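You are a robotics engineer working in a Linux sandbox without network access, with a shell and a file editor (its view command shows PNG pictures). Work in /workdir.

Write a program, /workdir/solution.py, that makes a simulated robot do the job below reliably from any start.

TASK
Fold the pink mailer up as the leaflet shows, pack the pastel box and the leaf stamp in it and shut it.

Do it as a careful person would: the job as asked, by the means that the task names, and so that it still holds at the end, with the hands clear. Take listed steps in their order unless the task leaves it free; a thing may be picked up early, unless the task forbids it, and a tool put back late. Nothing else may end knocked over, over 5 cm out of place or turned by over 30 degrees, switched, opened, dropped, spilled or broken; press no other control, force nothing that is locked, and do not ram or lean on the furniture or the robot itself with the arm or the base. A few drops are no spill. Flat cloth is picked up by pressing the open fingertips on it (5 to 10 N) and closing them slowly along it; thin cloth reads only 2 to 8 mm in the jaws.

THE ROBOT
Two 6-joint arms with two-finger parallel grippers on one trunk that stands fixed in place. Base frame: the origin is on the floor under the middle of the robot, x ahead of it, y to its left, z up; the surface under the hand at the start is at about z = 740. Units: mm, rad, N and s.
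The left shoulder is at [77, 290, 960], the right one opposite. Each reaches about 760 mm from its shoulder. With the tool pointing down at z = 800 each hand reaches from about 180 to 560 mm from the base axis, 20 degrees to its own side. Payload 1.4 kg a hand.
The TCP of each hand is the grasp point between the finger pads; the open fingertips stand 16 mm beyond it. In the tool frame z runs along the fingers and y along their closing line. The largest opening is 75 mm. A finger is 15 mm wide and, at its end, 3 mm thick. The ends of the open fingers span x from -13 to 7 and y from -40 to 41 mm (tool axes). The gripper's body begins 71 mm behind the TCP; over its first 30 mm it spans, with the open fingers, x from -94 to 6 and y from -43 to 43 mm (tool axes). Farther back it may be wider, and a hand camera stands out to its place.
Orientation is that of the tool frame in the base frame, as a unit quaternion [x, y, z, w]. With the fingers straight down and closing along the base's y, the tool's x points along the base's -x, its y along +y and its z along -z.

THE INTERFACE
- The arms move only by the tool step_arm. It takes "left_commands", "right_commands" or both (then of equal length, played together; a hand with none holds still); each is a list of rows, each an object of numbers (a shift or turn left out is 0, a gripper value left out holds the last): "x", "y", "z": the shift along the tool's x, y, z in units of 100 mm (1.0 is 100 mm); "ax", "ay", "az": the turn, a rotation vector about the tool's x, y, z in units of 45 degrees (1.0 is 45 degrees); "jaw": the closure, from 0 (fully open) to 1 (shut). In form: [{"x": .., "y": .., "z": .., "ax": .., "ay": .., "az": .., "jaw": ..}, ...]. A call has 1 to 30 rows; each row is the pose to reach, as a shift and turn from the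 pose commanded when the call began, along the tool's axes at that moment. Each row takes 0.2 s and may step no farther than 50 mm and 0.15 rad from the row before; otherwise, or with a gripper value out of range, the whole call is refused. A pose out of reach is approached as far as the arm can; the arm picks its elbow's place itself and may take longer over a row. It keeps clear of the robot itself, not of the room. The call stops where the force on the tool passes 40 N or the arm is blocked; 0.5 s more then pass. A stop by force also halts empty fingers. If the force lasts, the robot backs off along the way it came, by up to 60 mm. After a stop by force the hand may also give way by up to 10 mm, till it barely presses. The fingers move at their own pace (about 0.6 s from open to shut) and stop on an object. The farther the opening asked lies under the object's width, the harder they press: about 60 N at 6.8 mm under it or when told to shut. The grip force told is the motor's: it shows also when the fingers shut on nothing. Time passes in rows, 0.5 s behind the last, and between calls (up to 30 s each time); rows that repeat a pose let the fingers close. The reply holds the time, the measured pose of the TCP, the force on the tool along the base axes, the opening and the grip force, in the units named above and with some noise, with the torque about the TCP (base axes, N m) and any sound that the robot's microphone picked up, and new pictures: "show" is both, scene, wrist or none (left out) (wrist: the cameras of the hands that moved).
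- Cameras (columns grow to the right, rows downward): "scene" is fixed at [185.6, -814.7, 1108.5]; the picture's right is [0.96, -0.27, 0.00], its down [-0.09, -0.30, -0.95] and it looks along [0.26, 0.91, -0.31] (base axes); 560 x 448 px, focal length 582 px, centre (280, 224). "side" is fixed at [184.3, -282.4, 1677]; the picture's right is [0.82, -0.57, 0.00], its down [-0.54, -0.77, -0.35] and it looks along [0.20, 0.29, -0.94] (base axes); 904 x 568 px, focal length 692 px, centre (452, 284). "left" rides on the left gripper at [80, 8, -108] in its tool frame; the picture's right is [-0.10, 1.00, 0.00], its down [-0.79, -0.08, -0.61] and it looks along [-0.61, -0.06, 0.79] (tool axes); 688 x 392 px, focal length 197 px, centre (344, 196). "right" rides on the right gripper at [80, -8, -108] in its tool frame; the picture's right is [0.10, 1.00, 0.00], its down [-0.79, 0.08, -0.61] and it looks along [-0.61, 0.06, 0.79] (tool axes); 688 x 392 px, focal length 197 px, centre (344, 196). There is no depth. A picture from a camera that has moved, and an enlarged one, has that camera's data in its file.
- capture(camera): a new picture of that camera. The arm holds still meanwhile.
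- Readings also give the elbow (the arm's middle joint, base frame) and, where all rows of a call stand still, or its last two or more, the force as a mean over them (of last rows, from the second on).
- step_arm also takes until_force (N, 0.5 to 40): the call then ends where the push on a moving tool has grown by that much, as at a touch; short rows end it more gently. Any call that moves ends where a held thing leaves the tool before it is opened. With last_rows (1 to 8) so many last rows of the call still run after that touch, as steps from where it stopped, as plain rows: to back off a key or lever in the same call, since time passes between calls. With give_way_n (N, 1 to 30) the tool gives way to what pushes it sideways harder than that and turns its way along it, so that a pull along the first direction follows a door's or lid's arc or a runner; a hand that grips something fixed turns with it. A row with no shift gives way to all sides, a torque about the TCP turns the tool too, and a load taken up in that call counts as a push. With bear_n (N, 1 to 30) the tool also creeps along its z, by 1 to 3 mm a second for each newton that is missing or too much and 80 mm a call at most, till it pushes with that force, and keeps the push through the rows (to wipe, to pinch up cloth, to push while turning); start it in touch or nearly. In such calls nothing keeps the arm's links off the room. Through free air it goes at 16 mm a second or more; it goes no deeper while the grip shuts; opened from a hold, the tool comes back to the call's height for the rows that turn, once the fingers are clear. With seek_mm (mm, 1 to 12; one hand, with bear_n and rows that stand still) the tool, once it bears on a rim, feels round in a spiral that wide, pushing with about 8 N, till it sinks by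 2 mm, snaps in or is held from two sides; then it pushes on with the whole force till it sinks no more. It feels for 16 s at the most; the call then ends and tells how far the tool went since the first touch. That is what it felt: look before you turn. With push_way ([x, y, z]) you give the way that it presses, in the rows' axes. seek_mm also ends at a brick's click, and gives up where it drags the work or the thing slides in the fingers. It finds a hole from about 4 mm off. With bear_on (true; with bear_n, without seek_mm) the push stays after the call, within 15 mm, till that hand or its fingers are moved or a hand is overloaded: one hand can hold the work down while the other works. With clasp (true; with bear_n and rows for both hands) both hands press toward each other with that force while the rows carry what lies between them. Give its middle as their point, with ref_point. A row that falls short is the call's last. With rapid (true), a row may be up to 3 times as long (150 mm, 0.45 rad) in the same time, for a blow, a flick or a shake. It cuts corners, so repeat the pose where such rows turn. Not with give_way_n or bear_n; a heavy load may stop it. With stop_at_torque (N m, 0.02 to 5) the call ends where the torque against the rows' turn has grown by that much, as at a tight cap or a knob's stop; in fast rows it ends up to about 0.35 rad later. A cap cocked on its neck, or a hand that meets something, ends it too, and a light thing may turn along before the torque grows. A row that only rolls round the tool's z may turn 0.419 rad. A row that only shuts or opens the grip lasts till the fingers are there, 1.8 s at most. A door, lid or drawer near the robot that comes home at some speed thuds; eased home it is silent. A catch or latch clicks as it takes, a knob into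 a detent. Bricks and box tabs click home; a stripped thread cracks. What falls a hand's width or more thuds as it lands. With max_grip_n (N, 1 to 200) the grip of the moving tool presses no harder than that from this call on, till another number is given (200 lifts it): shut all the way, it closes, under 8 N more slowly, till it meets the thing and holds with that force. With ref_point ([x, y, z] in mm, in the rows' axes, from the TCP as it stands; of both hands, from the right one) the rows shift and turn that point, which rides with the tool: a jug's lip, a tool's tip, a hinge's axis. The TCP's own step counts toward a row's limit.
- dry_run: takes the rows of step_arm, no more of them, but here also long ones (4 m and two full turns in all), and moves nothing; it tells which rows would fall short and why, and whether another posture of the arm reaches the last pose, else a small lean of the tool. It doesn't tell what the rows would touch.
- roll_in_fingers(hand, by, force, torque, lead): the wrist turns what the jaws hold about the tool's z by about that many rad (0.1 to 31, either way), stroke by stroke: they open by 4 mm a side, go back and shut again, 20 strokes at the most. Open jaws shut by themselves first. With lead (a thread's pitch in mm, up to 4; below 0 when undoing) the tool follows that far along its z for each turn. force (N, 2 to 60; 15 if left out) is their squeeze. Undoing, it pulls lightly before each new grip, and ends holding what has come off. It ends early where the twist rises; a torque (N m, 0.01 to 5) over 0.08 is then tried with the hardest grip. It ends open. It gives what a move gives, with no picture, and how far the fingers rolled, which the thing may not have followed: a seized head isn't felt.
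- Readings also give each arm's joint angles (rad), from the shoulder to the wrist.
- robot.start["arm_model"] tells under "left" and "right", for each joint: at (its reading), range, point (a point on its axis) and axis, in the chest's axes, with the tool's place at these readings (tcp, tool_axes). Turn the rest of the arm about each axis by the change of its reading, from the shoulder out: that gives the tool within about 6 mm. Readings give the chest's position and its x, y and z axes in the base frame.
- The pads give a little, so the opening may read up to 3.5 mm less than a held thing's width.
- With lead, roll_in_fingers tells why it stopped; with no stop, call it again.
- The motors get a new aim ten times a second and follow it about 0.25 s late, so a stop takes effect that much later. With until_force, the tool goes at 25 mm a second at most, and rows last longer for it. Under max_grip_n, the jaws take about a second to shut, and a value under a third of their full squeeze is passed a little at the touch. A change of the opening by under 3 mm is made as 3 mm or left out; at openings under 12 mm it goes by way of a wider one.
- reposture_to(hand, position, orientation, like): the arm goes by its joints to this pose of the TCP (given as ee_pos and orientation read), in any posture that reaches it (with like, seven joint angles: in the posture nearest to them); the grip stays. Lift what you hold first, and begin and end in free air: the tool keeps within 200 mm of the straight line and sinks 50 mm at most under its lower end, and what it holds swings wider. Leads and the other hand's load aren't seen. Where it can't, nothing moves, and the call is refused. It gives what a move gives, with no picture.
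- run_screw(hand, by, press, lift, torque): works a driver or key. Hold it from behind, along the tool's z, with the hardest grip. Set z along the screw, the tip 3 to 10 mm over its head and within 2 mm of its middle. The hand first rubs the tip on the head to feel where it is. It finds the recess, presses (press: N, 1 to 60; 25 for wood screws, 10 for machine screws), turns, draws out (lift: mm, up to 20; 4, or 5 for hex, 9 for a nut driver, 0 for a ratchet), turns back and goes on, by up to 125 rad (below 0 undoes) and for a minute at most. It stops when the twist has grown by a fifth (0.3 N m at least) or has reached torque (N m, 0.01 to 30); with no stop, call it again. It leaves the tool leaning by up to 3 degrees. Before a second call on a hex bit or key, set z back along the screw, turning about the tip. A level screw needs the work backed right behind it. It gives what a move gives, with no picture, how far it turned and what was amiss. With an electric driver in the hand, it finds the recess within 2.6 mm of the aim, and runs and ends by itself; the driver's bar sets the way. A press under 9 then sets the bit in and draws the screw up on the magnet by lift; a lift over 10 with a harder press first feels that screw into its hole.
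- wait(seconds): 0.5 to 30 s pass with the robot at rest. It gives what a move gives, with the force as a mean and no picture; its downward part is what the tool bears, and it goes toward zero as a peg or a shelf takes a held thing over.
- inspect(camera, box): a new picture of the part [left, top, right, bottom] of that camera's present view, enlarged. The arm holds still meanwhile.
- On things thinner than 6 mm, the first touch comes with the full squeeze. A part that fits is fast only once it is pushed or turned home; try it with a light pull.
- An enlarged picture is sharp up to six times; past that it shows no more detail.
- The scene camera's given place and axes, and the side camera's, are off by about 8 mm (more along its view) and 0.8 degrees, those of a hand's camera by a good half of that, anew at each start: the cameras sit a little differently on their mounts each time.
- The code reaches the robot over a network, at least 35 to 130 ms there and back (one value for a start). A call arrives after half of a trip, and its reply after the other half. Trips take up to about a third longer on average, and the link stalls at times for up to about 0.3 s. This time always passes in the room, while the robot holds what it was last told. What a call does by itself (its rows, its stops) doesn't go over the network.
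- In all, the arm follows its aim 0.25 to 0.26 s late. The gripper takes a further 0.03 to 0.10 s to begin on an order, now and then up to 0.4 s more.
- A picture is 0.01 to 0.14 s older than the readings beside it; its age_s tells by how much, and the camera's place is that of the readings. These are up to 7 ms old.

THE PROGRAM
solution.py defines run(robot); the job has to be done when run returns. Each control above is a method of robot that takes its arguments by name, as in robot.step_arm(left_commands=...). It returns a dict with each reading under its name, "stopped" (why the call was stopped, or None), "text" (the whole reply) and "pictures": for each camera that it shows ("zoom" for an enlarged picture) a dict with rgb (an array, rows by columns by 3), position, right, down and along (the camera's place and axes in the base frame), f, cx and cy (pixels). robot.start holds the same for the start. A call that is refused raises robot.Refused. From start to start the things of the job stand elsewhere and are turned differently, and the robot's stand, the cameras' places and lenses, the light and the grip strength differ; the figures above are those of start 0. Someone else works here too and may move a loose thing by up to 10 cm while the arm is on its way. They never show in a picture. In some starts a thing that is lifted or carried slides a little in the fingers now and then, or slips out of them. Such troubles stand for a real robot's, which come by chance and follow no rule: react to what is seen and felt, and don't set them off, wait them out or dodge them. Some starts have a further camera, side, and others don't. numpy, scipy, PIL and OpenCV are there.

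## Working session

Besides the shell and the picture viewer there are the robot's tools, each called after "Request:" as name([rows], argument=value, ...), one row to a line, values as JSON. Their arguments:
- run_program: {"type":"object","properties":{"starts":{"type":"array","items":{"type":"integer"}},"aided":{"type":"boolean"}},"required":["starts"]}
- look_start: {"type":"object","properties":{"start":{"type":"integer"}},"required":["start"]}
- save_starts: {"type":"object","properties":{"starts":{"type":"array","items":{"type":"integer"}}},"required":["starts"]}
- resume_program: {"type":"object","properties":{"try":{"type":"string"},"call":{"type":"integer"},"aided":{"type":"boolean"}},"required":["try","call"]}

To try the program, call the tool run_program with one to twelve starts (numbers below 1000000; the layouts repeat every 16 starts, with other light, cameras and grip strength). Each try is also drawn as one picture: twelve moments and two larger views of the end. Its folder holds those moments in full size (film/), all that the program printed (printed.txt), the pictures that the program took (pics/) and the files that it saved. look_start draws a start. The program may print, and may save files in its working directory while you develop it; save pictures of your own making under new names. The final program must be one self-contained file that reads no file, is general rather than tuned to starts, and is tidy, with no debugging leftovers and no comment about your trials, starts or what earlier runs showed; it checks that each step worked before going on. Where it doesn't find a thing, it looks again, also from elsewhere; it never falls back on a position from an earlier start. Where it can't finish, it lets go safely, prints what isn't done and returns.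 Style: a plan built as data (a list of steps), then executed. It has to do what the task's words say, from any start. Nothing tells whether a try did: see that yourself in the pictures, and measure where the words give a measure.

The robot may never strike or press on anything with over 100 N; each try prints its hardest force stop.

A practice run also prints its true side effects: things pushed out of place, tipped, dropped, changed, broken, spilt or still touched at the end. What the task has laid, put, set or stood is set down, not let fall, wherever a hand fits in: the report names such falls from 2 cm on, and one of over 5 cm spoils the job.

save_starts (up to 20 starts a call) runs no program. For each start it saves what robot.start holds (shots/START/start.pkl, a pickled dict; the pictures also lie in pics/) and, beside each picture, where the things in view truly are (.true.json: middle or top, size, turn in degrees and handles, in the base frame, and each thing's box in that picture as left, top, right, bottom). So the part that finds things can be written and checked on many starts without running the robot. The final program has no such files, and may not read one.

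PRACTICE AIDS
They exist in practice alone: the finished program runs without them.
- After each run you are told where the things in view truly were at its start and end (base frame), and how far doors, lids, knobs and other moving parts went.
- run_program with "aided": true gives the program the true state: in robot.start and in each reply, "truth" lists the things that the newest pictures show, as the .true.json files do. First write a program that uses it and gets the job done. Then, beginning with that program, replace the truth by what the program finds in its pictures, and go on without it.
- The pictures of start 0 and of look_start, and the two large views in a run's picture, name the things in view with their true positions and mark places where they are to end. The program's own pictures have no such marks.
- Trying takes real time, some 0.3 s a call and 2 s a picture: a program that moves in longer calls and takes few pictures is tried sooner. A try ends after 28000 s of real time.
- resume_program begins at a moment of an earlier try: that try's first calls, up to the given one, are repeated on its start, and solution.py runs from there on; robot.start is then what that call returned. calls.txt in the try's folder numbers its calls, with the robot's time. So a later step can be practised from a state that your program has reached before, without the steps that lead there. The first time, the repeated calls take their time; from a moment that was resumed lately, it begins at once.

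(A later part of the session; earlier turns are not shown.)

Request:
run_program(starts=[165,167,181,183], aided=true)

```text
start 165: the program ran to its end; ended at 1262 s after 516 calls; force stops 0; side effects: none; picture: runs/088_start165/film.png
truly, at the start (base frame, mm): pink mailer middle [475.0, 0.0, 741.0], turned -54.0 degrees; pastel box middle [535.0, 397.0, 749.0], turned -69.0 degrees; pink mailer inside top [478.0, 2.0, 743.0], turned -54.0 degrees; leaf stamp middle [515.0, -195.0, 749.0], turned -39.0 degrees; yellow t-shirt middle [572.0, -473.0, 762.0], its own corners (two of the hem, then the upper outer ends) [[521.0, -480.0, 745.0], [540.0, -471.0, 742.0], [610.0, -530.0, 741.0], [488.0, -395.0, 741.0]], the middle of its top edge [620.0, -429.0, 742.0], 22% lying open
truly, at the end (base frame, mm): pink mailer middle [409.0, -7.0, 741.0], turned -91.0 degrees; pastel box middle [409.0, 2.0, 752.0], turned -90.0 degrees; pink mailer inside top [413.0, -7.0, 743.0], turned -91.0 degrees; leaf stamp middle [404.0, -16.0, 770.0], turned 89.0 degrees; pink mailer left wall top middle [410.0, 78.0, 802.0], turned to 94.1 degrees (shut 90.0, open 0.0); pink mailer right wall top middle [408.0, -92.0, 802.0], turned to 94.0 degrees (shut 90.0, open 0.0); pink mailer right outer wall middle [408.0, -95.0, 772.0], turned to 89.6 degrees (shut 90.0, open 0.0); pink mailer left outer wall middle [410.0, 82.0, 772.0], turned to 89.6 degrees (shut 90.0, open 0.0); pink mailer right front ear middle [379.0, -92.0, 771.0], turned to 89.4 degrees (shut 90.0, open 0.0); pink mailer left front ear middle [381.0, 79.0, 771.0], turned to 89.4 degrees (shut 90.0, open 0.0); pink mailer right inner wall middle [408.0, -88.0, 772.0],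 turned to 85.3 degrees (shut 90.0, open 0.0); pink mailer left inner wall middle [410.0, 75.0, 772.0], turned to 85.2 degrees (shut 90.0, open 0.0); pink mailer right lid wing middle [409.0, -83.0, 778.0], turned to 93.2 degrees (shut 90.0, open 0.0); pink mailer left lid wing middle [412.0, 68.0, 778.0], turned to 95.8 degrees (shut 90.0, open 0.0); pink mailer right back ear middle [436.0, -92.0, 770.0], turned to 89.5 degrees (shut 90.0, open 0.0); pink mailer left back ear middle [439.0, 78.0, 770.0], turned to 89.5 degrees (shut 90.0, open 0.0)
truly, parts that move: pink mailer left inner wall turns from 90 (shut) to 0 (open) degrees: -0 at the start, -0.1 to 108.8 on the way, 85.2 at the end; pink mailer left wall top turns from 90 (shut) to 0 (open) degrees: -0 at the start, -0 to 98.9 on the way, 94.1 at the end; pink mailer left outer wall turns from 90 (shut) to 0 (open) degrees: -0 at the start, -0.2 to 90.4 on the way, 89.6 at the end; pink mailer left back ear turns from 90 (shut) to 0 (open) degrees: 0 at the start, -27.8 to 153.1 on the way, 89.5 at the end; pink mailer right front ear turns from 90 (shut) to 0 (open) degrees: -0 at the start, -28.9 to 154.4 on the way, 89.4 at the end; pink mailer left front ear turns from 90 (shut) to 0 (open) degrees: -0 at the start, -28.9 to 156.3 on the way, 89.4 at the end; pink mailer left lid wing turns from 90 (shut) to 0 (open) degrees: 0 at the start, 0 to 172 on the way, 95.8 at the end; pink mailer front wall turns from 90 (shut) to 0 (open) degrees: 0 at the start, 0 to 148.9 on the way, 89.2 at the end

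start 167: the program ran to its end; ended at 1302 s after 518 calls; force stops 0; side effects: none; picture: runs/088_start167/film.png
truly, at the start (base frame, mm): pink mailer middle [358.0, -120.0, 741.0], turned -117.0 degrees; pastel box middle [412.0, 232.0, 749.0], turned 66.0 degrees; pink mailer inside top [362.0, -122.0, 743.0], turned -117.0 degrees; leaf stamp middle [380.0, -402.0, 749.0], turned -27.0 degrees; pink mailer left front ear middle [336.0, 13.0, 741.0], turned to -0.0 degrees (shut 90.0, open 0.0); pink mailer front wall middle [286.0, -82.0, 741.0], turned to 0.0 degrees (shut 90.0, open 0.0); pink mailer left outer wall middle [413.0, -14.0, 741.0], turned to -0.0 degrees (shut 90.0, open 0.0); pink mailer left wall top middle [428.0, 16.0, 741.0], turned to -0.0 degrees (shut 90.0, open 0.0); pink mailer left inner wall middle [444.0, 45.0, 741.0], turned to -0.0 degrees (shut 90.0, open 0.0); yellow t-shirt middle [422.0, -623.0, 762.0], its own corners (two of the hem, then the upper outer ends) [[371.0, -630.0, 745.0], [390.0, -621.0, 742.0], [460.0, -680.0, 741.0], [338.0, -545.0, 741.0]], the middle of its top edge [470.0, -579.0, 742.0], 22% lying open; pink mailer right inner wall middle [272.0, -285.0, 741.0], turned to -0.0 degrees (shut 90.0, open 0.0); pink mailer left back ear middle [479.0, -62.0, 741.0], turned to 0.0 degrees (shut 90.0, open 0.0); pink mailer right front ear middle [237.0, -178.0, 741.0], turned to -0.0 degrees (shut 90.0, open 0.0); pink mailer right wall top middle [288.0, -255.0, 741.0], turned to -0.0 degrees (shut 90.0, open 0.0); pink mailer back wall middle [431.0, -158.0, 741.0], turned to -0.0 degrees (shut 90.0, open 0.0); pink mailer right outer wall middle [303.0, -225.0, 741.0], turned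 to -0.0 degrees (shut 90.0, open 0.0)
truly, at the end (base frame, mm): pink mailer middle [377.0, -9.0, 741.0], turned -92.0 degrees; pink mailer inside top [381.0, -9.0, 743.0], turned -92.0 degrees; leaf stamp middle [374.0, -20.0, 770.0], turned 88.0 degrees; pink mailer right wall top middle [374.0, -94.0, 802.0], turned to 93.6 degrees (shut 90.0, open 0.0); pink mailer left wall top middle [379.0, 76.0, 802.0], turned to 93.0 degrees (shut 90.0, open 0.0); pink mailer right outer wall middle [374.0, -97.0, 772.0], turned to 89.6 degrees (shut 90.0, open 0.0); pink mailer right front ear middle [345.0, -93.0, 771.0], turned to 89.4 degrees (shut 90.0, open 0.0); pink mailer left outer wall middle [379.0, 80.0, 772.0], turned to 89.6 degrees (shut 90.0, open 0.0); pink mailer left front ear middle [350.0, 77.0, 771.0], turned to 89.4 degrees (shut 90.0, open 0.0); pink mailer right inner wall middle [374.0, -90.0, 772.0], turned to 85.7 degrees (shut 90.0, open 0.0); pink mailer right lid wing middle [376.0, -84.0, 778.0], turned to 94.4 degrees (shut 90.0, open 0.0); pink mailer left inner wall middle [379.0, 72.0, 772.0], turned to 86.3 degrees (shut 90.0, open 0.0); pink mailer left lid wing middle [380.0, 67.0, 778.0], turned to 91.9 degrees (shut 90.0, open 0.0); pink mailer right back ear middle [403.0, -95.0, 770.0], turned to 89.5 degrees (shut 90.0, open 0.0); pink mailer left back ear middle [407.0, 75.0, 770.0], turned to 89.5 degrees (shut 90.0, open 0.0); pink mailer lid middle [377.0, -9.0, 800.0], turned to 91.3 degrees (shut 90.0, open 0.0)
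truly, parts that move: pink mailer left front ear turns from 90 (shut) to 0 (open) degrees: -0 at the start, -27.8 to 155.9 on the way, 89.4 at the end; pink mailer front wall turns from 90 (shut) to 0 (open) degrees: 0 at the start, 0 to 148.6 on the way, 89.2 at the end; pink mailer left outer wall turns from 90 (shut) to 0 (open) degrees: -0 at the start, -0.2 to 90.4 on the way, 89.6 at the end; pink mailer left wall top turns from 90 (shut) to 0 (open) degrees: -0 at the start, -0 to 99.2 on the way, 93 at the end; pink mailer left inner wall turns from 90 (shut) to 0 (open) degrees: -0 at the start, -0.1 to 110.3 on the way, 86.3 at the end; pink mailer right inner wall turns from 90 (shut) to 0 (open) degrees: -0 at the start, -0.1 to 110 on the way, 85.7 at the end; pink mailer left back ear turns from 90 (shut) to 0 (open) degrees: 0 at the start, -29 to 155.1 on the way, 89.5 at the end; pink mailer right front ear turns from 90 (shut) to 0 (open) degrees: -0 at the start, -27.8 to 156.9 on the way, 89.4 at the end
roll the right side wall over its ears: stopped in row 7 (left hand): the arm was blocked (hand on something outside); the commanded pose is now the measured one

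start 181: the program ran to its end; ended at 1338 s after 539 calls; force stops 0; side effects: none; picture: runs/088_start181/film.png
truly, at the start (base frame, mm): pink mailer middle [475.0, 0.0, 741.0], turned -54.0 degrees; pastel box middle [535.0, 397.0, 749.0], turned -69.0 degrees; pink mailer inside top [478.0, 2.0, 743.0], turned -54.0 degrees; leaf stamp middle [515.0, -195.0, 749.0], turned -39.0 degrees; pink mailer left inner wall middle [365.0, 150.0, 741.0], turned to -0.0 degrees (shut 90.0, open 0.0); pink mailer left wall top middle [384.0, 123.0, 741.0], turned to -0.0 degrees (shut 90.0, open 0.0); pink mailer left front ear middle [346.0, 39.0, 741.0], turned to -0.0 degrees (shut 90.0, open 0.0); pink mailer left outer wall middle [404.0, 96.0, 741.0], turned to -0.0 degrees (shut 90.0, open 0.0); pink mailer left back ear middle [476.0, 134.0, 741.0], turned to 0.0 degrees (shut 90.0, open 0.0); pink mailer front wall middle [409.0, -49.0, 741.0], turned to 0.0 degrees (shut 90.0, open 0.0); pink mailer left lid wing middle [547.0, 176.0, 741.0], turned to 0.0 degrees (shut 90.0, open 0.0); pink mailer back wall middle [541.0, 49.0, 741.0], turned to -0.0 degrees (shut 90.0, open 0.0); yellow t-shirt middle [572.0, -473.0, 762.0], its own corners (two of the hem, then the upper outer ends) [[521.0, -480.0, 745.0], [540.0, -471.0, 742.0], [610.0, -530.0, 741.0], [488.0, -395.0, 741.0]], the middle of its top edge [620.0, -429.0, 742.0], 22% lying open; pink mailer lid middle [606.0, 96.0, 741.0], turned to -0.0 degrees (shut 90.0, open 0.0); pink mailer right front ear middle [473.0, -134.0, 741.0], turned to -0.0 degrees (shut 90.0, open 0.0); pink mailer right outer wall middle [545.0, -96.0, 741.0], turned to -0.0 degrees (shut 90.0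, open 0.0)
truly, at the end (base frame, mm): pink mailer middle [400.0, -4.0, 741.0], turned -90.0 degrees; pastel box middle [398.0, 8.0, 752.0], turned -90.0 degrees; pink mailer inside top [404.0, -4.0, 743.0], turned -90.0 degrees; leaf stamp middle [398.0, -14.0, 770.0], turned 90.0 degrees; pink mailer right wall top middle [399.0, -89.0, 802.0], turned to 93.9 degrees (shut 90.0, open 0.0); pink mailer left wall top middle [400.0, 82.0, 802.0], turned to 94.0 degrees (shut 90.0, open 0.0); pink mailer right outer wall middle [399.0, -92.0, 772.0], turned to 89.6 degrees (shut 90.0, open 0.0); pink mailer right front ear middle [370.0, -88.0, 771.0], turned to 89.4 degrees (shut 90.0, open 0.0); pink mailer left outer wall middle [400.0, 85.0, 772.0], turned to 89.6 degrees (shut 90.0, open 0.0); pink mailer left front ear middle [371.0, 82.0, 771.0], turned to 89.4 degrees (shut 90.0, open 0.0); pink mailer right inner wall middle [399.0, -85.0, 772.0], turned to 85.4 degrees (shut 90.0, open 0.0); pink mailer left inner wall middle [400.0, 78.0, 772.0], turned to 85.3 degrees (shut 90.0, open 0.0); pink mailer right lid wing middle [401.0, -78.0, 778.0], turned to 95.4 degrees (shut 90.0, open 0.0); pink mailer left lid wing middle [401.0, 71.0, 778.0], turned to 95.8 degrees (shut 90.0, open 0.0); pink mailer right back ear middle [428.0, -89.0, 770.0], turned to 89.5 degrees (shut 90.0, open 0.0); pink mailer left back ear middle [428.0, 81.0, 770.0], turned to 89.5 degrees (shut 90.0, open 0.0)
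truly, parts that move: pink mailer left inner wall turns from 90 (shut) to 0 (open) degrees: -0 at the start, -0 to 107.7 on the way, 85.3 at the end; pink mailer left wall top turns from 90 (shut) to 0 (open) degrees: -0 at the start, -0 to 99.1 on the way, 94 at the end; pink mailer left front ear turns from 90 (shut) to 0 (open) degrees: -0 at the start, -28.8 to 157.3 on the way, 89.4 at the end; pink mailer left outer wall turns from 90 (shut) to 0 (open) degrees: -0 at the start, -0.2 to 90.4 on the way, 89.6 at the end; pink mailer left back ear turns from 90 (shut) to 0 (open) degrees: 0 at the start, -26.8 to 154 on the way, 89.5 at the end; pink mailer front wall turns from 90 (shut) to 0 (open) degrees: 0 at the start, 0 to 148.9 on the way, 89.2 at the end; pink mailer left lid wing turns from 90 (shut) to 0 (open) degrees: 0 at the start, 0 to 172 on the way, 95.8 at the end; pink mailer back wall turns from 90 (shut) to 0 (open) degrees: -0 at the start, -0.2 to 147.6 on the way, 91.2 at the end
make room: the leaf stamp is not in the fingers

start 183: the program ran to its end; ended at 779 s after 324 calls; force stops 0; side effects: none; picture: runs/088_start183/film.png
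truly, at the start (base frame, mm): pink mailer middle [358.0, -120.0, 741.0], turned -117.0 degrees; pastel box middle [412.0, 232.0, 749.0], turned 66.0 degrees; pink mailer inside top [362.0, -122.0, 743.0], turned -117.0 degrees; leaf stamp middle [380.0, -402.0, 749.0], turned -27.0 degrees; pink mailer left front ear middle [336.0, 13.0, 741.0], turned to -0.0 degrees (shut 90.0, open 0.0); pink mailer front wall middle [286.0, -82.0, 741.0], turned to 0.0 degrees (shut 90.0, open 0.0); pink mailer left outer wall middle [413.0, -14.0, 741.0], turned to -0.0 degrees (shut 90.0, open 0.0); pink mailer left wall top middle [428.0, 16.0, 741.0], turned to -0.0 degrees (shut 90.0, open 0.0); yellow t-shirt middle [422.0, -623.0, 762.0], its own corners (two of the hem, then the upper outer ends) [[371.0, -630.0, 745.0], [390.0, -621.0, 742.0], [460.0, -680.0, 741.0], [338.0, -545.0, 741.0]], the middle of its top edge [470.0, -579.0, 742.0], 22% lying open; pink mailer left inner wall middle [444.0, 45.0, 741.0], turned to -0.0 degrees (shut 90.0, open 0.0); pink mailer right front ear middle [237.0, -178.0, 741.0], turned to -0.0 degrees (shut 90.0, open 0.0); pink mailer left back ear middle [479.0, -62.0, 741.0], turned to 0.0 degrees (shut 90.0, open 0.0); pink mailer back wall middle [431.0, -158.0, 741.0], turned to -0.0 degrees (shut 90.0, open 0.0); pink mailer right outer wall middle [303.0, -225.0, 741.0], turned to -0.0 degrees (shut 90.0, open 0.0); pink mailer right wall top middle [288.0, -255.0, 741.0], turned to -0.0 degrees (shut 90.0, open 0.0); pink mailer right back ear middle [380.0, -252.0, 741.0], turned to 0.0 degrees (shut 90.0, open 0.0)
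truly, at the end (base frame, mm): pink mailer middle [406.0, -7.0, 742.0], turned -95.0 degrees; pastel box middle [527.0, 256.0, 749.0], turned 88.0 degrees; pink mailer inside top [410.0, -7.0, 743.0], turned -95.0 degrees; leaf stamp middle [380.0, -402.0, 749.0], turned -27.0 degrees; pink mailer right lid wing middle [466.0, -112.0, 851.0], turned to 0.3 degrees (shut 90.0, open 0.0); pink mailer right inner wall middle [390.0, -192.0, 742.0], turned to -0.1 degrees (shut 90.0, open 0.0); pink mailer left inner wall middle [422.0, 178.0, 742.0], turned to -0.0 degrees (shut 90.0, open 0.0); pink mailer left lid wing middle [483.0, 86.0, 851.0], turned to 0.4 degrees (shut 90.0, open 0.0); pink mailer right wall top middle [393.0, -159.0, 742.0], turned to 1.3 degrees (shut 90.0, open 0.0); pink mailer left wall top middle [419.0, 146.0, 742.0], turned to 0.9 degrees (shut 90.0, open 0.0); pink mailer left front ear middle [380.0, 81.0, 774.0], turned to 88.4 degrees (shut 90.0, open 0.0); pink mailer right front ear middle [365.0, -90.0, 774.0], turned to 87.1 degrees (shut 90.0, open 0.0); pink mailer right outer wall middle [396.0, -125.0, 742.0], turned to -0.0 degrees (shut 90.0, open 0.0); pink mailer left outer wall middle [416.0, 112.0, 742.0], turned to 0.0 degrees (shut 90.0, open 0.0); pink mailer right back ear middle [432.0, -95.0, 774.0], turned to 87.7 degrees (shut 90.0, open 0.0); pink mailer left back ear middle [479.0, 94.0, 769.0], turned to -20.3 degrees (shut 90.0, open 0.0)
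truly, parts that move: pink mailer left front ear turns from 90 (shut) to 0 (open) degrees: -0 at the start, -27.8 to 158.3 on the way, 88.4 at the end; pink mailer front wall turns from 90 (shut) to 0 (open) degrees: 0 at the start, 0 to 148.5 on the way, 81 at the end; pink mailer left outer wall turns from 90 (shut) to 0 (open) degrees: -0 at the start, -0.4 to 3.7 on the way, 0 at the end; pink mailer left wall top turns from 90 (shut) to 0 (open) degrees: -0 at the start, -0 to 1.4 on the way, 0.9 at the end; pink mailer left inner wall turns from 90 (shut) to 0 (open) degrees: -0 at the start, -0 to -0 on the way, -0 at the end; pink mailer right front ear turns from 90 (shut) to 0 (open) degrees: -0 at the start, -27.8 to 156 on the way, 87.1 at the end; pink mailer left back ear turns from 90 (shut) to 0 (open) degrees: 0 at the start, -44.5 to 3.4 on the way, -20.3 at the end; pink mailer back wall turns from 90 (shut) to 0 (open) degrees: -0 at the start, -0.6 to 148.3 on the way, 80.8 at the end
```

```bash
cd /workdir; awk '/STEP 7 /{f=1} f' runs/088_start183/log.txt | cut -c1-150 | head -40; echo; grep -E "STEP|LOOK|CAL" runs/088_start183/log.txt | cut -c1-110 | head -50; grep -n "def workplaces" -A42 dev/i_carry.py
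```

```text
[283]656s STEP 7 fold the left ears in
[284]   hold_strip 3 rt=2 | R -10,-146,1 m -5,-5,-5 f 0,0,-21 w67.6 F28
[285]   fold_ears 15 lbe=-40 | L 80,121,10 m 0,8,1 f -1,-2,-1
[287]   fold_ears 16 lbe=-18 | L 39,54,24 m 6,0,5 f 0,0,0
[288]   fold_ears 17  | L 19,170,81 m -1,-1,-1 f -1,1,1
[289]   fold_ears 15  | L -81,115,9 m -2,1,-2 f -1,1,2
[291]   fold_ears 16 lfe=158 | L -37,54,17 m -5,0,0 f -1,-1,-1
[292]   fold_ears 17 lfe=88 | L -20,171,79 m -1,0,0 f 0,0,-1
[294]   let_go 7  | R -11,-140,13 m -6,1,-1 f 0,-1,1 w67.9
[298] LOOK 395,3,-4 err [-11.3  11.1   1.4] F=81+0 B=77-1 lfe=88-3 lbe=-18-1 4s
[298]704s STEP 7 fold the left ears in
[299]   hold_strip 3  | R -8,-145,2 m -3,-4,-4 f 0,0,-20 w68.2 F26
[300]   fold_ears 15 M406,-8,-5,2 lbe=-42 ro=2 | L 83,118,5 m 1,7,-2 f -1,-2,-1
[302]   fold_ears 16 M405,-8,-5,0 lbe=-15 B=82 ro=-0 | L 40,53,24 m 6,0,4 f 0,0,0
[303]   fold_ears 17  | L 19,171,82 m -2,0,-1 f 0,0,-1
[305]   let_go 7  | R -10,-142,12 m -5,-1,-2 f 0,0,0 w68.5
[309] LOOK 394,4,-3 err [-10.8  10.6   1.8] F=81+0 B=82-1 lfe=88-4 lbe=-15-1 3s
[309]741s STEP 7 fold the left ears in
[310]   hold_strip 3  | R -10,-146,1 m -5,-5,-5 f 0,0,-20 w67.6 F27
[311]   fold_ears 15 lbe=-44 | L 80,117,9 m -1,5,-1 f 0,-2,-1
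[313]   fold_ears 16 lbe=-20 | L 39,54,24 m 6,1,6 f 1,-2,-2
[314]   fold_ears 17  | L 17,171,79 m -2,0,-1 f 0,0,0
[316]   let_go 7  | R -9,-142,12 m -4,-1,-2 f 0,0,0 w67.9
[320] LOOK 395,4,-3 err [-11.5  11.2   1.9] F=81+0 B=81-1 lfe=88-3 lbe=-20-0 3s
[320] END FAILED 7 not done
[324] FINAL M406,-7,-5,0 P527,256,749,88,0 L380,-402,749,153,0 lfe=88 F=81 lo=0 lt=1 li=-0 rfe=87 lbe=-20 B=81 ro=-0 rt=1 rbe=88 ri=-0 rw=0 L=1 T=-0 l

[0]0s STEP 0 calibrate on the flat mailer
[44] CAL [ 354.4 -112.   -25.8] rays 0 views 16 misfit [0.8 1.4 2.2]
[56] CAL [ 354.  -111.1  -25.6] rays 2 views 18 misfit [0.8 2.2 2.6]
[61] LOOK 354,-110,-25 err [-4.4  9.8  1.5] 1s
[64] LOOK 354,-110,-25 err [-4.2  9.6  1.5] 1s
[64]105s STEP 1 make room
[90] LOOK 354,-110,-25 err [-4.4 10.1  1.5] 1s
[90]137s STEP 1 square the flat mailer up
[100] LOOK 367,-8,-5 err [-8.3 10.6  1.9] 1s
[100]165s STEP 1 calibrate at the workplace
[144] CAL [366.8  -9.7  -5.5] rays 0 views 18 misfit [0.6 0.9 1.5]
[156] CAL [366.   -9.   -5.4] rays 2 views 20 misfit [0.9 1.5 2.3]
[161] LOOK 365,-8,-5 err [-10.4  10.7   1.8] 1s
[164] LOOK 365,-8,-5 err [-10.3  10.6   1.8] 1s
[164]283s STEP 2 raise the front wall
[182] LOOK 359,-4,-5 err [-9.7 10.9  2.1] F=6-3 2s
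[182]330s STEP 2 raise the front wall
[211] LOOK 369,-9,-4 err [-10.   11.3   1.8] F=73-0 2s
[211]402s STEP 3 draw the mailer to its workplace
[219] LOOK 343,2,-1 err [-10.3  10.3   2.1] F=73-0 2s
[219]422s STEP 3 raise the back wall
[235] LOOK 346,3,-1 err [-11.3  10.4   2.3] F=70-0 B=41-1 3s
[235]488s STEP 4 set the back wall upright
[247] LOOK 346,3,-1 err [-10.8  10.    2.4] B=87+1 L=1-1 lbe=-12-2 rbe=-11+2 2s
[247]536s STEP 5 draw the mailer to its workplace
[256] LOOK 394,3,-3 err [-10.5  11.4   1.6] F=77-5 2s
[256]559s STEP 5 set the front wall upright
[268] LOOK 395,3,-3 err [-10.5  11.    1.7] F=88-0 B=82+1 lfe=-12+0 rfe=-12-1 3s
[268]604s STEP 6 fold the right ears in
[283] LOOK 395,3,-4 err [-10.2  11.6   1.3] F=82-0 B=77+0 rfe=87-1 rbe=88+3 4s
[283]656s STEP 7 fold the left ears in
[298] LOOK 395,3,-4 err [-11.3  11.1   1.4] F=81+0 B=77-1 lfe=88-3 lbe=-18-1 4s
[298]704s STEP 7 fold the left ears in
[309] LOOK 394,4,-3 err [-10.8  10.6   1.8] F=81+0 B=82-1 lfe=88-4 lbe=-15-1 3s
[309]741s STEP 7 fold the left ears in
[320] LOOK 395,4,-3 err [-11.5  11.2   1.9] F=81+0 B=81-1 lfe=88-3 lbe=-20-0 3s
11:def workplaces(job):
12-    """Where the mailer should stand now and later: square before the robot, on the table, and clear
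13-    of what stands behind it. The less of it lies flat, the less room it needs."""
14-    x, y = (MAP_CORNER[k] + MAP_STEP * np.arange(MAP_SIZE[k]) for k in (0, 1))
15-    free = x[job.table[:, np.abs(y) < 90].mean(1) > 0.9]
16-    near, far = free.min(), free[np.argmax(np.r_[np.diff(free) > 3 * MAP_STEP, True])]
17-    places = [vec(max(min(best, far - behind), near + before), 0, 0)
18-              for best, before, behind in ((365, 126, 282), (343, 56, 282), (398, 60, 186), (358, 60, 186))]
19-    if places[0][0] < 346:
20-        places[0] = vec(far - 276, -60, -30)       # askew, so that a hand fits in between it and the deck
21-    folds = job.box.folds
22-    return places[3 if len(job.latched) == 2 else 2 if folds["back"] > 70 else 1 if folds["front"] > 45 else 0:]
23-
24-
25-def room_needed(job, spare=0):
26-    """The cells that the mailer and the hands that fold it will pass over."""
27-    if job.box.folds["back"] > 70:
28-        shapes = [rectangle(230, 270)] + [STRIPS_ROOM] * (len(job.latched) < 2)
29-        return footprint([(shape, job.box.pose) for shape in shapes], spare)
30-    stops = [job.box.pose] + workplaces(job)[:-1]
31-    poses = [a + t * (b - a) for a, b in zip(stops, stops[1:]) for t in np.linspace(0, 1, 8)]
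32-    return footprint([(OUTLINE, pose) for pose in poses] + [(STRIPS_ROOM, stops[-1])], 10 + spare)
33-
34-
35-def grip_axes(turn, tilt):
36-    """Tool axes that close across a thing's width, with the flared side tilted up."""
37-    return attitude(turn) @ ry(-tilt * DEG)
38-
39-
40-def grip_point(thing):
41-    return thing.foot + (thing.height - 8) * UP
42-
43-
44-def hand_gap(points, p, R):
45-    """About how far the open hand stays from the nearest of some points."""
46-    local = (points - p) @ R
47-    x, y, z = local.T
48-    flare = np.interp(-z, (0, 30, 48, 62, 125), (5, 32, 54, 94, 94))
49-    half = np.interp(-z, (0, 30, 48, 62, 125), (40, 47, 54, 59, 45))
50-    return min(np.max([-flare - x, x - 6, np.abs(y) - half, z], 0).min(),
51-               (np.linalg.norm(local[:, None] - BULGES[-2:, :3], axis=-1) - (30, 58)).min())
52-
53-
```

```bash
cd /workdir && for r in runs/088_start165 runs/088_start181 runs/086_start152 runs/086_start162; do echo $r; awk '/STEP 16 shut/{f=1} f' $r/log.txt | grep shut_lid | head -8| cut -c1-150; done
```

```text
runs/088_start165
[497]   shut_lid 20  | R 112,-35,175 m 0,0,-3 f 0,0,1 w74.5
[498]   shut_lid 21 T=77 | R 113,-35,120 m 1,1,4 f 0,0,-2 w74.8
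[499]   shut_lid 23 L=16 T=73 | R 30,28,133 m -6,-7,-4 f -1,1,0 w74.8
[500]   shut_lid 25 L=44 | R -5,35,120 m -3,0,1 f -1,0,-2 w47.0
[501]   shut_lid 26 T=121 | R 1,32,119 m 1,-3,2 f 2,0,-2 w30.0
[502]   shut_lid 27 L=61 T=123 | R -8,33,98 m 10,-1,9 f 1,0,-3 w34.2
[503]   shut_lid 28 L=91 T=88 | R -22,33,61 m 1,-2,-5 f -1,0,-4 w54.2
[505]   shut_lid 30  | R -40,-150,133 m 1,0,3 f 1,0,-3 w54.0
runs/088_start181
[520]   shut_lid 20  | R 109,-34,180 m -1,1,-1 f 0,0,1 w75.0
[521]   shut_lid 21  | R 112,-33,122 m 2,2,2 f 0,0,0 w75.0
[522]   shut_lid 23 L=12 | R 35,28,134 m -4,-7,-4 f -1,1,0 w75.0
[523]   shut_lid 25 M399,-3,0,0 lw=96 L=44 | R -6,33,120 m -5,-2,0 f -1,0,-2 w47.2
[524]   shut_lid 26 L=46 T=118 | R 0,33,116 m -3,-3,-2 f 3,1,-3 w31.6
[525]   shut_lid 27 L=60 T=125 | R -8,33,100 m 10,-2,9 f 2,1,-5 w32.8
[526]   shut_lid 28 L=91 T=88 | R -19,34,61 m 3,-1,-6 f -1,0,-5 w55.2
[528]   shut_lid 30  | R -39,-149,131 m 1,1,1 f 0,0,-2 w55.2
runs/086_start152
[481]   shut_lid 20  | R 106,-35,183 m 0,0,-1 f -1,0,1 w75.1
[482]   shut_lid 21  | R 106,-34,123 m 0,2,2 f 0,0,0 w75.1
[483]   shut_lid 23 L=14 | R 32,27,135 m -4,-7,-3 f -1,1,1 w75.1
[484]   shut_lid 25 L=46 | R -8,30,119 m -5,-5,0 f -1,0,-2 w48.8
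[485]   shut_lid 26 L=50 T=115 | R -5,30,113 m -4,-5,-3 f 3,1,-2 w30.1
[486]   shut_lid 27 L=63 T=119 | R -10,31,97 m 9,-4,8 f 1,0,-2 w33.7
[487]   shut_lid 28 L=91 T=88 | R -22,32,61 m 2,-3,-5 f -2,0,-3 w53.5
[489]   shut_lid 30  | R -40,-150,131 m 1,0,1 f 0,0,-1 w53.3
runs/086_start162
[483]   shut_lid 20  | R 106,-37,182 m 0,-2,0 f -1,0,2 w75.1
[484]   shut_lid 21  | R 108,-37,123 m 1,-2,2 f -1,0,2 w75.1
[485]   shut_lid 23 L=16 | R 30,26,135 m -5,-9,-3 f -1,1,1 w75.1
[486]   shut_lid 25 L=45 | R -8,32,119 m -3,-3,1 f -1,1,-3 w47.0
[487]   shut_lid 26 L=50 T=114 | R -3,30,115 m -2,-5,-1 f 2,0,-1 w31.4
[488]   shut_lid 27 L=65 T=118 | R -12,30,94 m 7,-4,5 f 1,0,-2 w33.7
[489]   shut_lid 28 L=91 T=88 | R -24,32,61 m 0,-3,-4 f -1,0,-4 w55.1
[491]   shut_lid 30  | R -39,-151,131 m 1,0,1 f 0,0,0 w55.1
```

View /workdir/runs/088_start183/film.png

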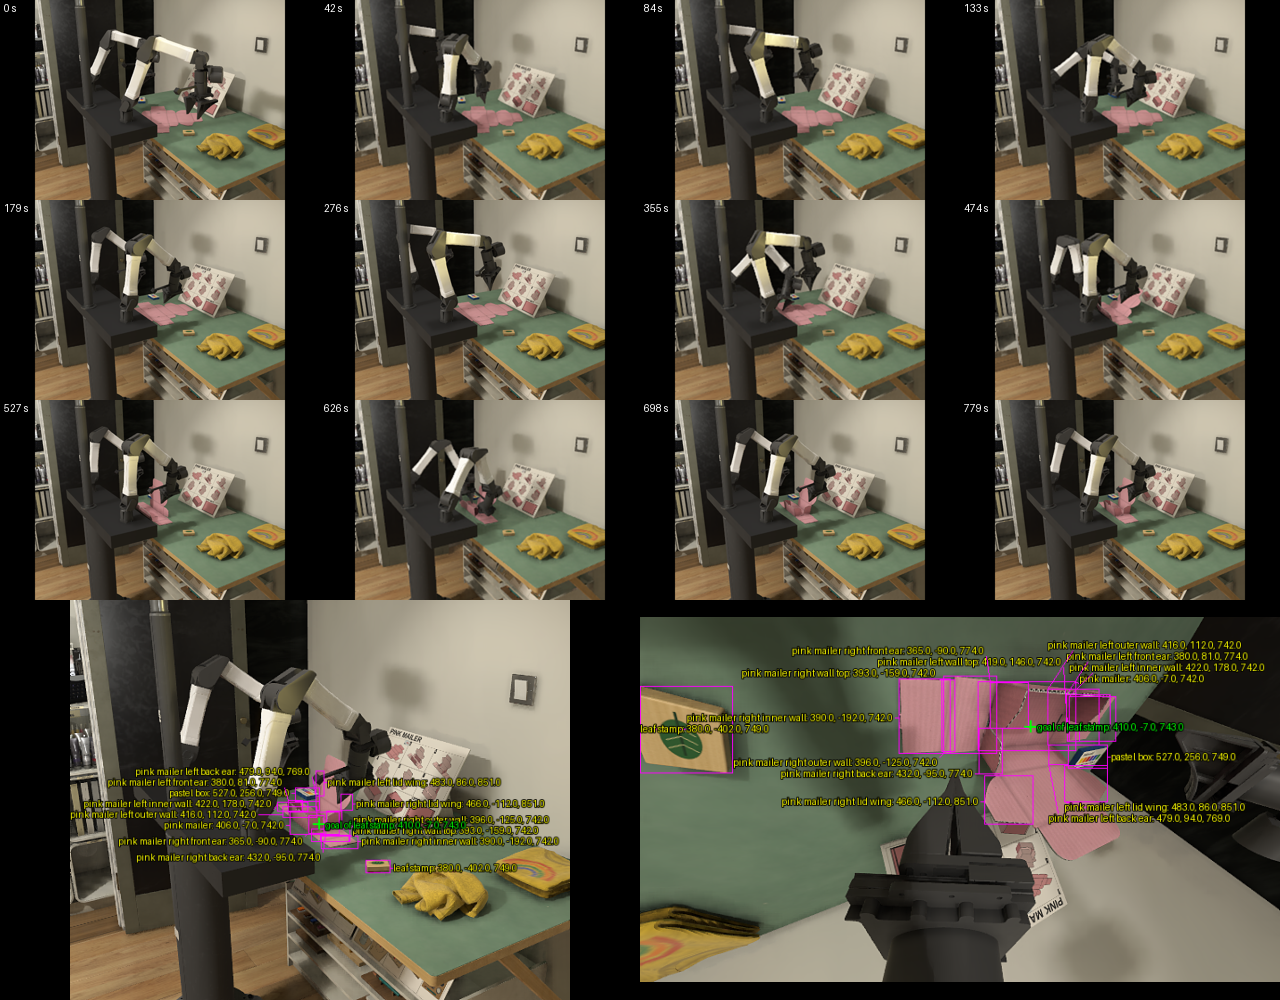

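```bash
cd /workdir && grep -n -B8 -A6 "TEXT stopped" runs/088_start167/log.txt | cut -c1-170; echo; grep -B3 -A3 "TEXT stopped" runs/085_start151/log.txt | cut -c1-170; echo; for r in runs/07[89]* runs/08[0245678]*; do [ -f $r/log.txt ] && echo "$(basename $r) $(awk '/STEP 7 fold/{f=1} f' $r/log.txt | grep -m1 'fold_ears 15' | cut -c21-90) $(awk '/STEP 7 fold/{exit} /LOOK/{l=$0} END{print l}' $r/log.txt | cut -c12-70)"; done | grep "| L" | awk '{n=$1; sub(/.*start/,"",n); print n%16, $0}' | sort -n | cut -c1-140
```

```text
201-[366]   seat_wall 12 M413,-12,0,0 | L -4,-39,2 m -5,4,-4 f 2,-3,-18 w21.6 F21
202-[367]   seat_wall 13  | R -5,-95,26 m 1,-3,-2 f -1,2,1
203-[368]   squeeze 1  | L -4,-45,6 m -5,-2,0 f 2,-12,-16 w21.6 F24 | R -6,-92,27 m 0,0,-1 f 0,11,1
204-[369]   spread 1 ri=110 rt=70 | L -3,-44,6 m -3,1,0 f 2,-13,-19 w45.6 F18
205-[370]   squeeze 1  | L -7,-37,0 m -8,7,-7 f 3,-3,-22 w46.8 | R -4,-95,27 m 2,-3,-1 f 0,1,0
206-[371]   seat_wall 17  | R -32,-78,73 m 0,-1,0 f 0,1,0
207-[372] TEXT heard: click
208-[372]   seat_wall 20 ri=88 rt=93 | R -33,-81,58 m -1,-4,-8 f 0,0,-23 F24
209:[373] TEXT stopped in row 7 (left hand): the arm was blocked (hand on something outside); the commanded pose is now the measured one
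210-[373]   seat_wall 21 M415,-13,0,0 ri=86 | L 4,-44,12 m 3,-1,7 f 1,-2,-22 w40.8
211-[373] TROUBLE stopped in row 7 (left hand): the arm was blocked (hand on something outside); the commanded pose is now the measured one
212-[374] REFUSED reposture_to was refused: it found no way there; nothing moved
213-[375]   recover 14 M404,-9,0,0 | L -32,45,91 m -7,5,-9 f 2,-2,0
214-[383] LOOK 394,2,2 err [-9.3 11.5  2. ] F=89-0 B=89-0 lfe=89-6 lbe=89-3 lw=1+6 li=86+3 rfe=89-4 rbe=89-3 ro=90-1 rt=94-3 ri=86+4 3s
215-[383]970s STEP 11 draw the mailer to its workplace

[263] LOOK 398,2,-4 err [-10.1  12.    1.5] F=81-0 B=77-0 rfe=88-1 rbe=86+1 4s
[263]582s STEP 7 fold the left ears in
[264]   hold_strip 3 rt=2 | R -9,-147,2 m -4,-6,-4 f 0,1,-21 w68.0 F26
[265] TEXT stopped in row 9 (left hand): the force on the tool passed its limit at 40 N (the readings are from after the stop); the commanded pose is now the measured one
[265]   fold_ears 15  | L 78,148,11 m -2,34,2 f 2,-12,-9
[265] TROUBLE stopped in row 9 (left hand): the force on the tool passed its limit at 40 N (the readings are from after the stop); the commanded pose is now the measured 
[274] LOOK 398,3,-3 err [-10.9  12.2   1.6] F=81-1 B=77+0 lfe=-12+1 lbe=-12-1 3s

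0 078_start16   | L 79,114,9 m -1,0,1 f 0,0,0 397,-2,-3 err [ 3.6 -4.5  0.1] F=80-0 B=77-0 rfe=88-4 rbe=8
0 079_start32  rt=2 | L 77,114,4 m -3,1,-4 f 0,0,1 399,-1,-4 err [ 3.1 -3.9 -0.1] F=80-0 B=76-0 rfe=87-2 rbe=8
0 080_start48  rt=2 | L 78,112,7 m -2,-1,-1 f -1,1,1 394,0,-4 err [ 4.4 -3.8 -0.5] F=82-0 B=77-0 rfe=87-3 rbe=88
0 082_start112  rt=2 | L 81,112,12 m 1,-2,4 f 0,0,0 393,2,-3 err [ 3.5 -4.  -0.8] F=81-0 B=77+0 rfe=88-2 rbe=88
0 084_start128  rt=2 | L 79,114,10 m 0,0,2 f 1,0,0 399,-2,-4 err [ 3.4 -3.6  0. ] F=82-0 B=76+0 rfe=89-3 rbe=8
0 085_start144   | L 81,114,12 m 2,0,4 f 0,0,0 397,-2,-3 err [ 2.8 -3.7 -0.7] F=81-0 B=77-0 rfe=88-4 rbe=8
0 086_start160  rt=2 | L 81,112,18 m 2,-2,10 f -1,1,1 394,0,-2 err [ 3.1 -3.6 -0.5] F=82-0 B=76-0 rfe=88-3 rbe=88
1 078_start17   | L 79,115,6 m 0,1,-2 f 0,0,0 397,-2,-3 err [-3.2  1.6 -0.1] F=82-0 B=77+0 rfe=88-2 rbe=8
1 079_start33   | L 81,113,9 m 1,-1,0 f 0,0,0 395,1,-3 err [-2.4  2.   0.1] F=82-0 B=78+0 rfe=88-0 rbe=85
1 080_start49   | L 81,113,12 m 1,0,3 f 0,0,0 391,0,-3 err [-3.3  0.4 -0.1] F=81-0 B=78-0 rfe=88-2 rbe=86
1 082_start113   | L 80,112,8 m -2,1,-1 f 0,0,0 407,-3,-4 err [-3.2  2.1  0.2] F=77-0 B=79+0 rfe=87-1 rbe=8
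1 084_start129   | L 80,113,9 m 0,0,1 f 0,0,0 407,-4,-4 err [-2.9  1.1  0.5] F=78-0 B=77-0 rfe=88-1 rbe=8
1 085_start145   | L 79,112,8 m -2,-1,0 f 0,0,0 397,-1,0 err [-3.8  1.1  0.5] F=79-0 B=77-0 rfe=88-1 rbe=86
1 086_start161   | L 78,112,9 m -2,-1,0 f 0,0,0 397,-1,-4 err [-2.2  1.8  0.1] F=82-0 B=78+1 rfe=87+1 rbe=8
2 078_start18   | L 82,115,13 m 3,1,6 f 1,-1,-1 398,0,-3 err [1.2 6.4 1. ] F=82-0 B=75-1 rfe=88-2 rbe=87+4 
2 079_start34  rt=2 | L 80,116,6 m 0,2,-2 f 0,-1,0 398,-1,-3 err [0.2 6.3 1. ] F=82-0 B=76-1 rfe=87-2 rbe=86+5
2 080_start50   | L 80,114,10 m 0,0,1 f 1,0,0 399,0,-4 err [0.9 6.5 0.6] F=81-1 B=78+0 rfe=86-1 rbe=86+3 
2 082_start114  rt=2 | L 79,114,9 m -1,0,1 f 0,0,0 397,0,-4 err [2.  6.8 0.9] F=81-0 B=77-0 rfe=87-2 rbe=87+2 
2 084_start130  rt=2 | L 82,114,11 m 2,0,4 f 0,0,0 397,1,-3 err [1.2 7.4 0.5] F=81-0 B=76-1 rfe=87-1 rbe=87+4 
2 085_start146   | L 77,115,5 m -2,1,-3 f 0,0,0 398,-1,-3 err [0.2 6.4 1. ] F=81-0 B=76-0 rfe=87-3 rbe=87+5
2 086_start162  rt=2 | L 83,114,15 m 3,1,7 f 0,-1,-1 397,2,-4 err [0.4 6.4 0.2] F=82-0 B=77-0 rfe=88-2 rbe=87+5 
3 079_start35   | L 79,114,9 m 0,0,1 f 0,0,0 w0.9 398,1,-4 err [-2.5  1.3  0.2] F=81-0 B=76+0 rfe=87-2 rbe=86
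3 080_start51  rt=2 | L 79,113,8 m -1,-1,0 f 0,0,0 396,1,-4 err [-1.8  2.1  0.2] F=82-0 B=76-0 rfe=87-1 rbe=86
3 082_start115   | L 81,113,9 m 1,-1,2 f 0,0,1 396,1,-5 err [-1.9  2.   0.1] F=80-0 B=76-0 rfe=87-3 rbe=86
3 084_start131   | L 81,113,15 m 2,-1,6 f 0,0,0 398,0,-4 err [-1.3  1.2  0.1] F=82-0 B=78-0 rfe=87-1 rbe=87
3 085_start147  rt=2 | L 78,113,7 m -2,-1,-1 f -1,1,1 396,1,-2 err [-1.4  2.3  0. ] F=82-0 B=77-0 rfe=87-4 rbe=87
3 086_start163   | L 81,114,12 m 1,1,3 f 0,0,0 398,1,-3 err [-2.1  1.2 -0.3] F=80-0 B=78-0 rfe=88-3 rbe=86
4 078_start20   | L 79,113,10 m 1,-1,1 f 1,0,0 397,3,-3 err [-6.2  9.6  1.2] F=82+0 B=77+0 rfe=88-1 rbe=86
4 079_start36  rt=2 | L 80,115,12 m 0,2,4 f 0,-1,-1 393,2,-2 err [-8.2 10.8  1.9] F=81-0 B=78-0 rfe=86-1 rbe=87
4 080_start36   | L 78,113,6 m -1,0,-3 f 0,0,1 391,3,-2 err [-7.  11.2  1.6] F=82-0 B=78-0 rfe=87-2 rbe=86
4 082_start100   | L 78,113,8 m -1,-1,0 f 0,0,0 390,2,-3 err [-7.6  9.8  1.4] F=82+0 B=78-0 rfe=87+0 rbe=86
4 084_start132   | L 75,112,6 m -4,-1,-3 f 0,1,1 397,4,-3 err [-7.5 10.5  1.7] F=80-1 B=77+1 rfe=87-1 rbe=86
5 078_start21   | L 81,114,8 m 1,1,1 f 0,0,0 416,1,-3 err [9.2 5.6 1.3] F=81-0 B=76-0 rfe=87+1 rbe=84+3 
5 079_start37   | L 77,115,6 m -2,1,-2 f 0,0,0 418,1,-1 err [9.1 6.2 1. ] F=81-0 B=76-0 rfe=86-1 rbe=86-0 
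5 080_start53   | L 79,113,12 m 0,-1,4 f 0,0,0 419,0,-1 err [9.7 6.4 0.9] F=82-0 B=77+1 rfe=86+1 rbe=83+2 
5 082_start101   | L 81,114,11 m 1,0,3 f 0,0,0 408,3,-1 err [9.7 6.3 0.7] F=82-1 B=76+1 rfe=87+1 rbe=86+2 
5 084_start133   | L 78,114,8 m -1,0,0 f -1,0,0 415,0,-2 err [9.1 5.9 1.2] F=81+0 B=77-1 rfe=88-0 rbe=85+4 
5 088_start165  rt=2 | L 79,115,8 m 0,1,0 f 0,0,0 412,-1,-2 err [9.8 6.3 0.9] F=82-0 B=76-0 rfe=86-1 rbe=85+2
5 088_start181   | L 80,114,13 m 1,0,5 f 0,0,0 416,0,-2 err [8.8 6.6 1.2] F=82-0 B=76-0 rfe=88-1 rbe=84+2 
6 078_start22   | L 79,115,11 m 0,1,3 f 0,0,0 398,3,-4 err [10.5 -6.1 -1.2] F=82-0 B=78-0 rfe=88-1 rbe=86
6 082_start118  rt=2 | L 79,114,14 m -1,0,6 f 0,0,0 397,1,-4 err [ 9.6 -6.  -1.1] F=83-0 B=77+0 rfe=87-1 rbe=87
6 084_start134   | L 81,113,11 m 2,0,3 f 0,0,0 394,3,-4 err [ 9.7 -5.9 -1.2] F=81-1 B=78-0 rfe=88-3 rbe=87
6 085_start150  rt=2 | L 83,113,16 m 3,0,8 f 0,0,0 395,-1,-4 err [10.5 -5.7 -1.7] F=82-0 B=77-1 rfe=87-4 rbe=8
7 079_start39  lbe=-26 | L 87,127,7 m 7,13,-2 f -1,-4,-2 398,-1,-3 err [-10.3  11.9   1.8] F=81+0 B=77+1 rfe=88-1 rb
7 080_start55  rt=2 | L 78,114,6 m -2,1,-2 f 0,0,0 394,-1,-2 err [-10.1  11.4   2.2] F=81+0 B=76+0 rfe=87-2 rb
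7 082_start119  rt=2 lbe=-28 | L 82,128,6 m 2,14,-2 f -1,-4,-3 399,2,-3 err [-10.3  12.3   1.8] F=81-0 B=76-0 rfe=86-2 rbe
7 084_start135  rt=2 | L 78,114,8 m -2,0,0 f 0,0,0 395,3,-3 err [-10.1  11.7   1.7] F=80-0 B=77-0 rfe=87-1 rbe
7 085_start151   | L 78,148,11 m -2,34,2 f 2,-12,-9 398,2,-4 err [-10.1  12.    1.5] F=81-0 B=77-0 rfe=88-1 rbe
7 088_start167  lbe=-29 rt=2 | L 85,127,10 m 6,13,1 f -1,-4,-2 396,1,-4 err [-9.7 11.5  1.5] F=82-0 B=78+1 rfe=88-1 rbe=87
7 088_start183  lbe=-40 | L 80,121,10 m 0,8,1 f -1,-2,-1 395,3,-4 err [-10.2  11.6   1.3] F=82-0 B=77+0 rfe=87-1 rbe
8 078_start24   | L 83,114,14 m 4,0,6 f 0,0,-1 396,2,-3 err [ 4.8  2.7 -0.2] F=82-0 B=76-0 rfe=87-3 rbe=85
8 079_start40  rt=2 | L 76,115,9 m -3,0,1 f 0,0,0 394,3,-4 err [5.5 1.8 0. ] F=81-0 B=76-0 rfe=87-2 rbe=87+3 
8 080_start56   | L 80,114,10 m 0,0,2 f 0,0,0 w0.9 398,3,-4 err [5.5 2.3 0.4] F=82-0 B=77-0 rfe=88-1 rbe=86+0 
8 086_start152   | L 80,113,8 m 0,0,0 f 0,0,0 396,2,-3 err [ 4.5  2.7 -0.3] F=82-0 B=77-0 rfe=87-1 rbe=86
9 079_start41   | L 79,116,11 m -1,2,3 f 0,-1,-1 398,1,-4 err [ 2.4 -9.7 -2. ] F=81-0 B=76+0 rfe=88-1 rbe=87
9 080_start57   | L 80,113,11 m 0,0,3 f 0,0,0 396,3,-4 err [ 3.6 -9.1 -1.6] F=82-0 B=78-1 rfe=88-3 rbe=87
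9 086_start153   | L 81,113,11 m 1,0,3 f 0,0,0 397,1,-4 err [  3.4 -10.4  -1.9] F=81+0 B=78-0 rfe=88-2 rbe
10 078_start26   | L 80,114,16 m 1,0,7 f 0,0,0 397,2,-4 err [ 0.5 -2.6 -0.6] F=81-0 B=78+1 rfe=87-2 rbe=86
10 086_start154   | L 80,114,9 m 0,1,0 f 0,0,0 397,1,-3 err [ 0.2 -1.3  0. ] F=81-0 B=78+0 rfe=88-4 rbe=86
11 078_start27  rt=2 | L 82,116,15 m 4,1,7 f 0,-1,-1 398,0,-4 err [-2.5 -4.6 -0.9] F=80+0 B=76+1 rfe=87-3 rbe=87
11 086_start155  rt=2 | L 80,114,11 m 1,0,3 f 0,0,0 398,0,-4 err [-2.2 -3.4 -0.7] F=81-1 B=76+0 rfe=88-4 rbe=88
12 078_start28   | L 78,115,9 m -2,1,1 f 0,-1,-1 396,0,-3 err [7.9 2.6 0.7] F=82-0 B=75-0 rfe=88-3 rbe=88+1 
12 079_start44   | L 81,113,13 m 1,0,5 f 0,0,0 395,0,-4 err [9.4 4.4 0.7] F=82-0 B=77-0 rfe=87-2 rbe=88+2 
12 080_start60   | L 82,115,13 m 2,1,5 f 0,0,0 399,2,-3 err [7.8 3.2 0.6] F=82-0 B=76+0 rfe=87-3 rbe=88+3 
12 082_start108   | L 84,115,14 m 4,1,8 f 0,-1,-1 396,2,-2 err [8.  2.8 0.2] F=82-0 B=75-2 rfe=88-4 rbe=87+5 
12 084_start124   | L 80,114,10 m 0,0,2 f 0,0,0 396,1,-4 err [9.6 3.1 0.2] F=81-0 B=76+0 rfe=86-2 rbe=87+2 
12 085_start140  rt=2 | L 82,113,13 m 2,-1,4 f 0,0,0 399,2,-4 err [8.3 3.8 0.5] F=81-0 B=77+0 rfe=87-1 rbe=87+1 
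12 086_start156   | L 80,115,11 m 1,0,3 f 0,0,0 397,0,-4 err [10.1  4.4  0.2] F=82-0 B=77-1 rfe=88-2 rbe=86
13 078_start29  rt=2 | L 80,113,9 m 0,-1,0 f 0,0,0 396,2,-3 err [ 3.3 -0.2 -0.1] F=82-0 B=77+0 rfe=87-2 rbe=88
13 082_start109   | L 77,113,7 m -2,-1,-1 f -1,1,1 397,0,-4 err [ 3.3  1.1 -0.3] F=82-0 B=76-1 rfe=87-2 rbe=87
13 084_start125   | L 76,115,4 m -3,0,-4 f -1,1,1 400,-1,-3 err [2.8 1.4 0.1] F=82-0 B=76-0 rfe=88-2 rbe=87+4
13 086_start157  rt=2 | L 78,115,12 m -1,0,4 f 0,0,0 396,1,-4 err [ 2.1  0.4 -0. ] F=81-0 B=76+0 rfe=88-4 rbe=88
14 079_start46   | L 80,113,12 m 0,0,3 f 0,0,0 397,-1,-4 err [-6.6  1.9 -0.5] F=81-0 B=78+0 rfe=88-1 rbe=8
14 082_start110   | L 78,114,10 m -1,0,2 f 0,0,0 408,-4,-2 err [-7.5  3.7 -0.5] F=81-0 B=77+0 rfe=88+1 rbe=8
14 084_start126   | L 80,114,12 m 0,1,3 f 0,-1,-1 397,2,0 err [-7.9  3.7  0.2] F=77-0 B=77-0 rfe=87-0 rbe=86+
14 085_start142   | L 83,112,10 m 1,0,2 f 0,0,0 406,-6,-3 err [-6.4  2.6 -0.4] F=80-0 B=78+0 rfe=87-1 rbe=8
14 086_start158   | L 83,112,15 m 3,-1,6 f 0,0,0 398,3,-4 err [-5.9  1.9 -0.5] F=81-0 B=78+0 rfe=86+0 rbe=86
15 079_start47  rt=2 | L 81,115,13 m 2,1,5 f 0,0,0 398,0,-3 err [ 3.5 -5.4 -1.1] F=81-0 B=76-1 rfe=88-2 rbe=87
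15 080_start63   | L 82,113,13 m 2,0,5 f 0,0,0 397,-1,-3 err [ 2.5 -4.8 -1. ] F=82-0 B=78-0 rfe=88-4 rbe=8
15 082_start111   | L 81,113,9 m 1,0,1 f 0,0,0 395,3,-3 err [ 3.3 -4.7 -1.4] F=81-1 B=77-1 rfe=88-3 rbe=86
15 084_start127   | L 79,113,13 m -1,0,5 f 0,0,0 396,1,-3 err [ 2.4 -5.1 -1.2] F=82-0 B=77+0 rfe=87-1 rbe=88
15 085_start143   | L 81,113,13 m 1,0,4 f 0,0,0 396,0,-3 err [ 2.7 -5.8 -1.2] F=80-0 B=78-1 rfe=87-2 rbe=87
15 086_start159   | L 80,112,12 m 0,-1,3 f 0,0,0 398,0,-4 err [ 2.6 -4.6 -1.6] F=81-0 B=77-0 rfe=88-1 rbe=86
```

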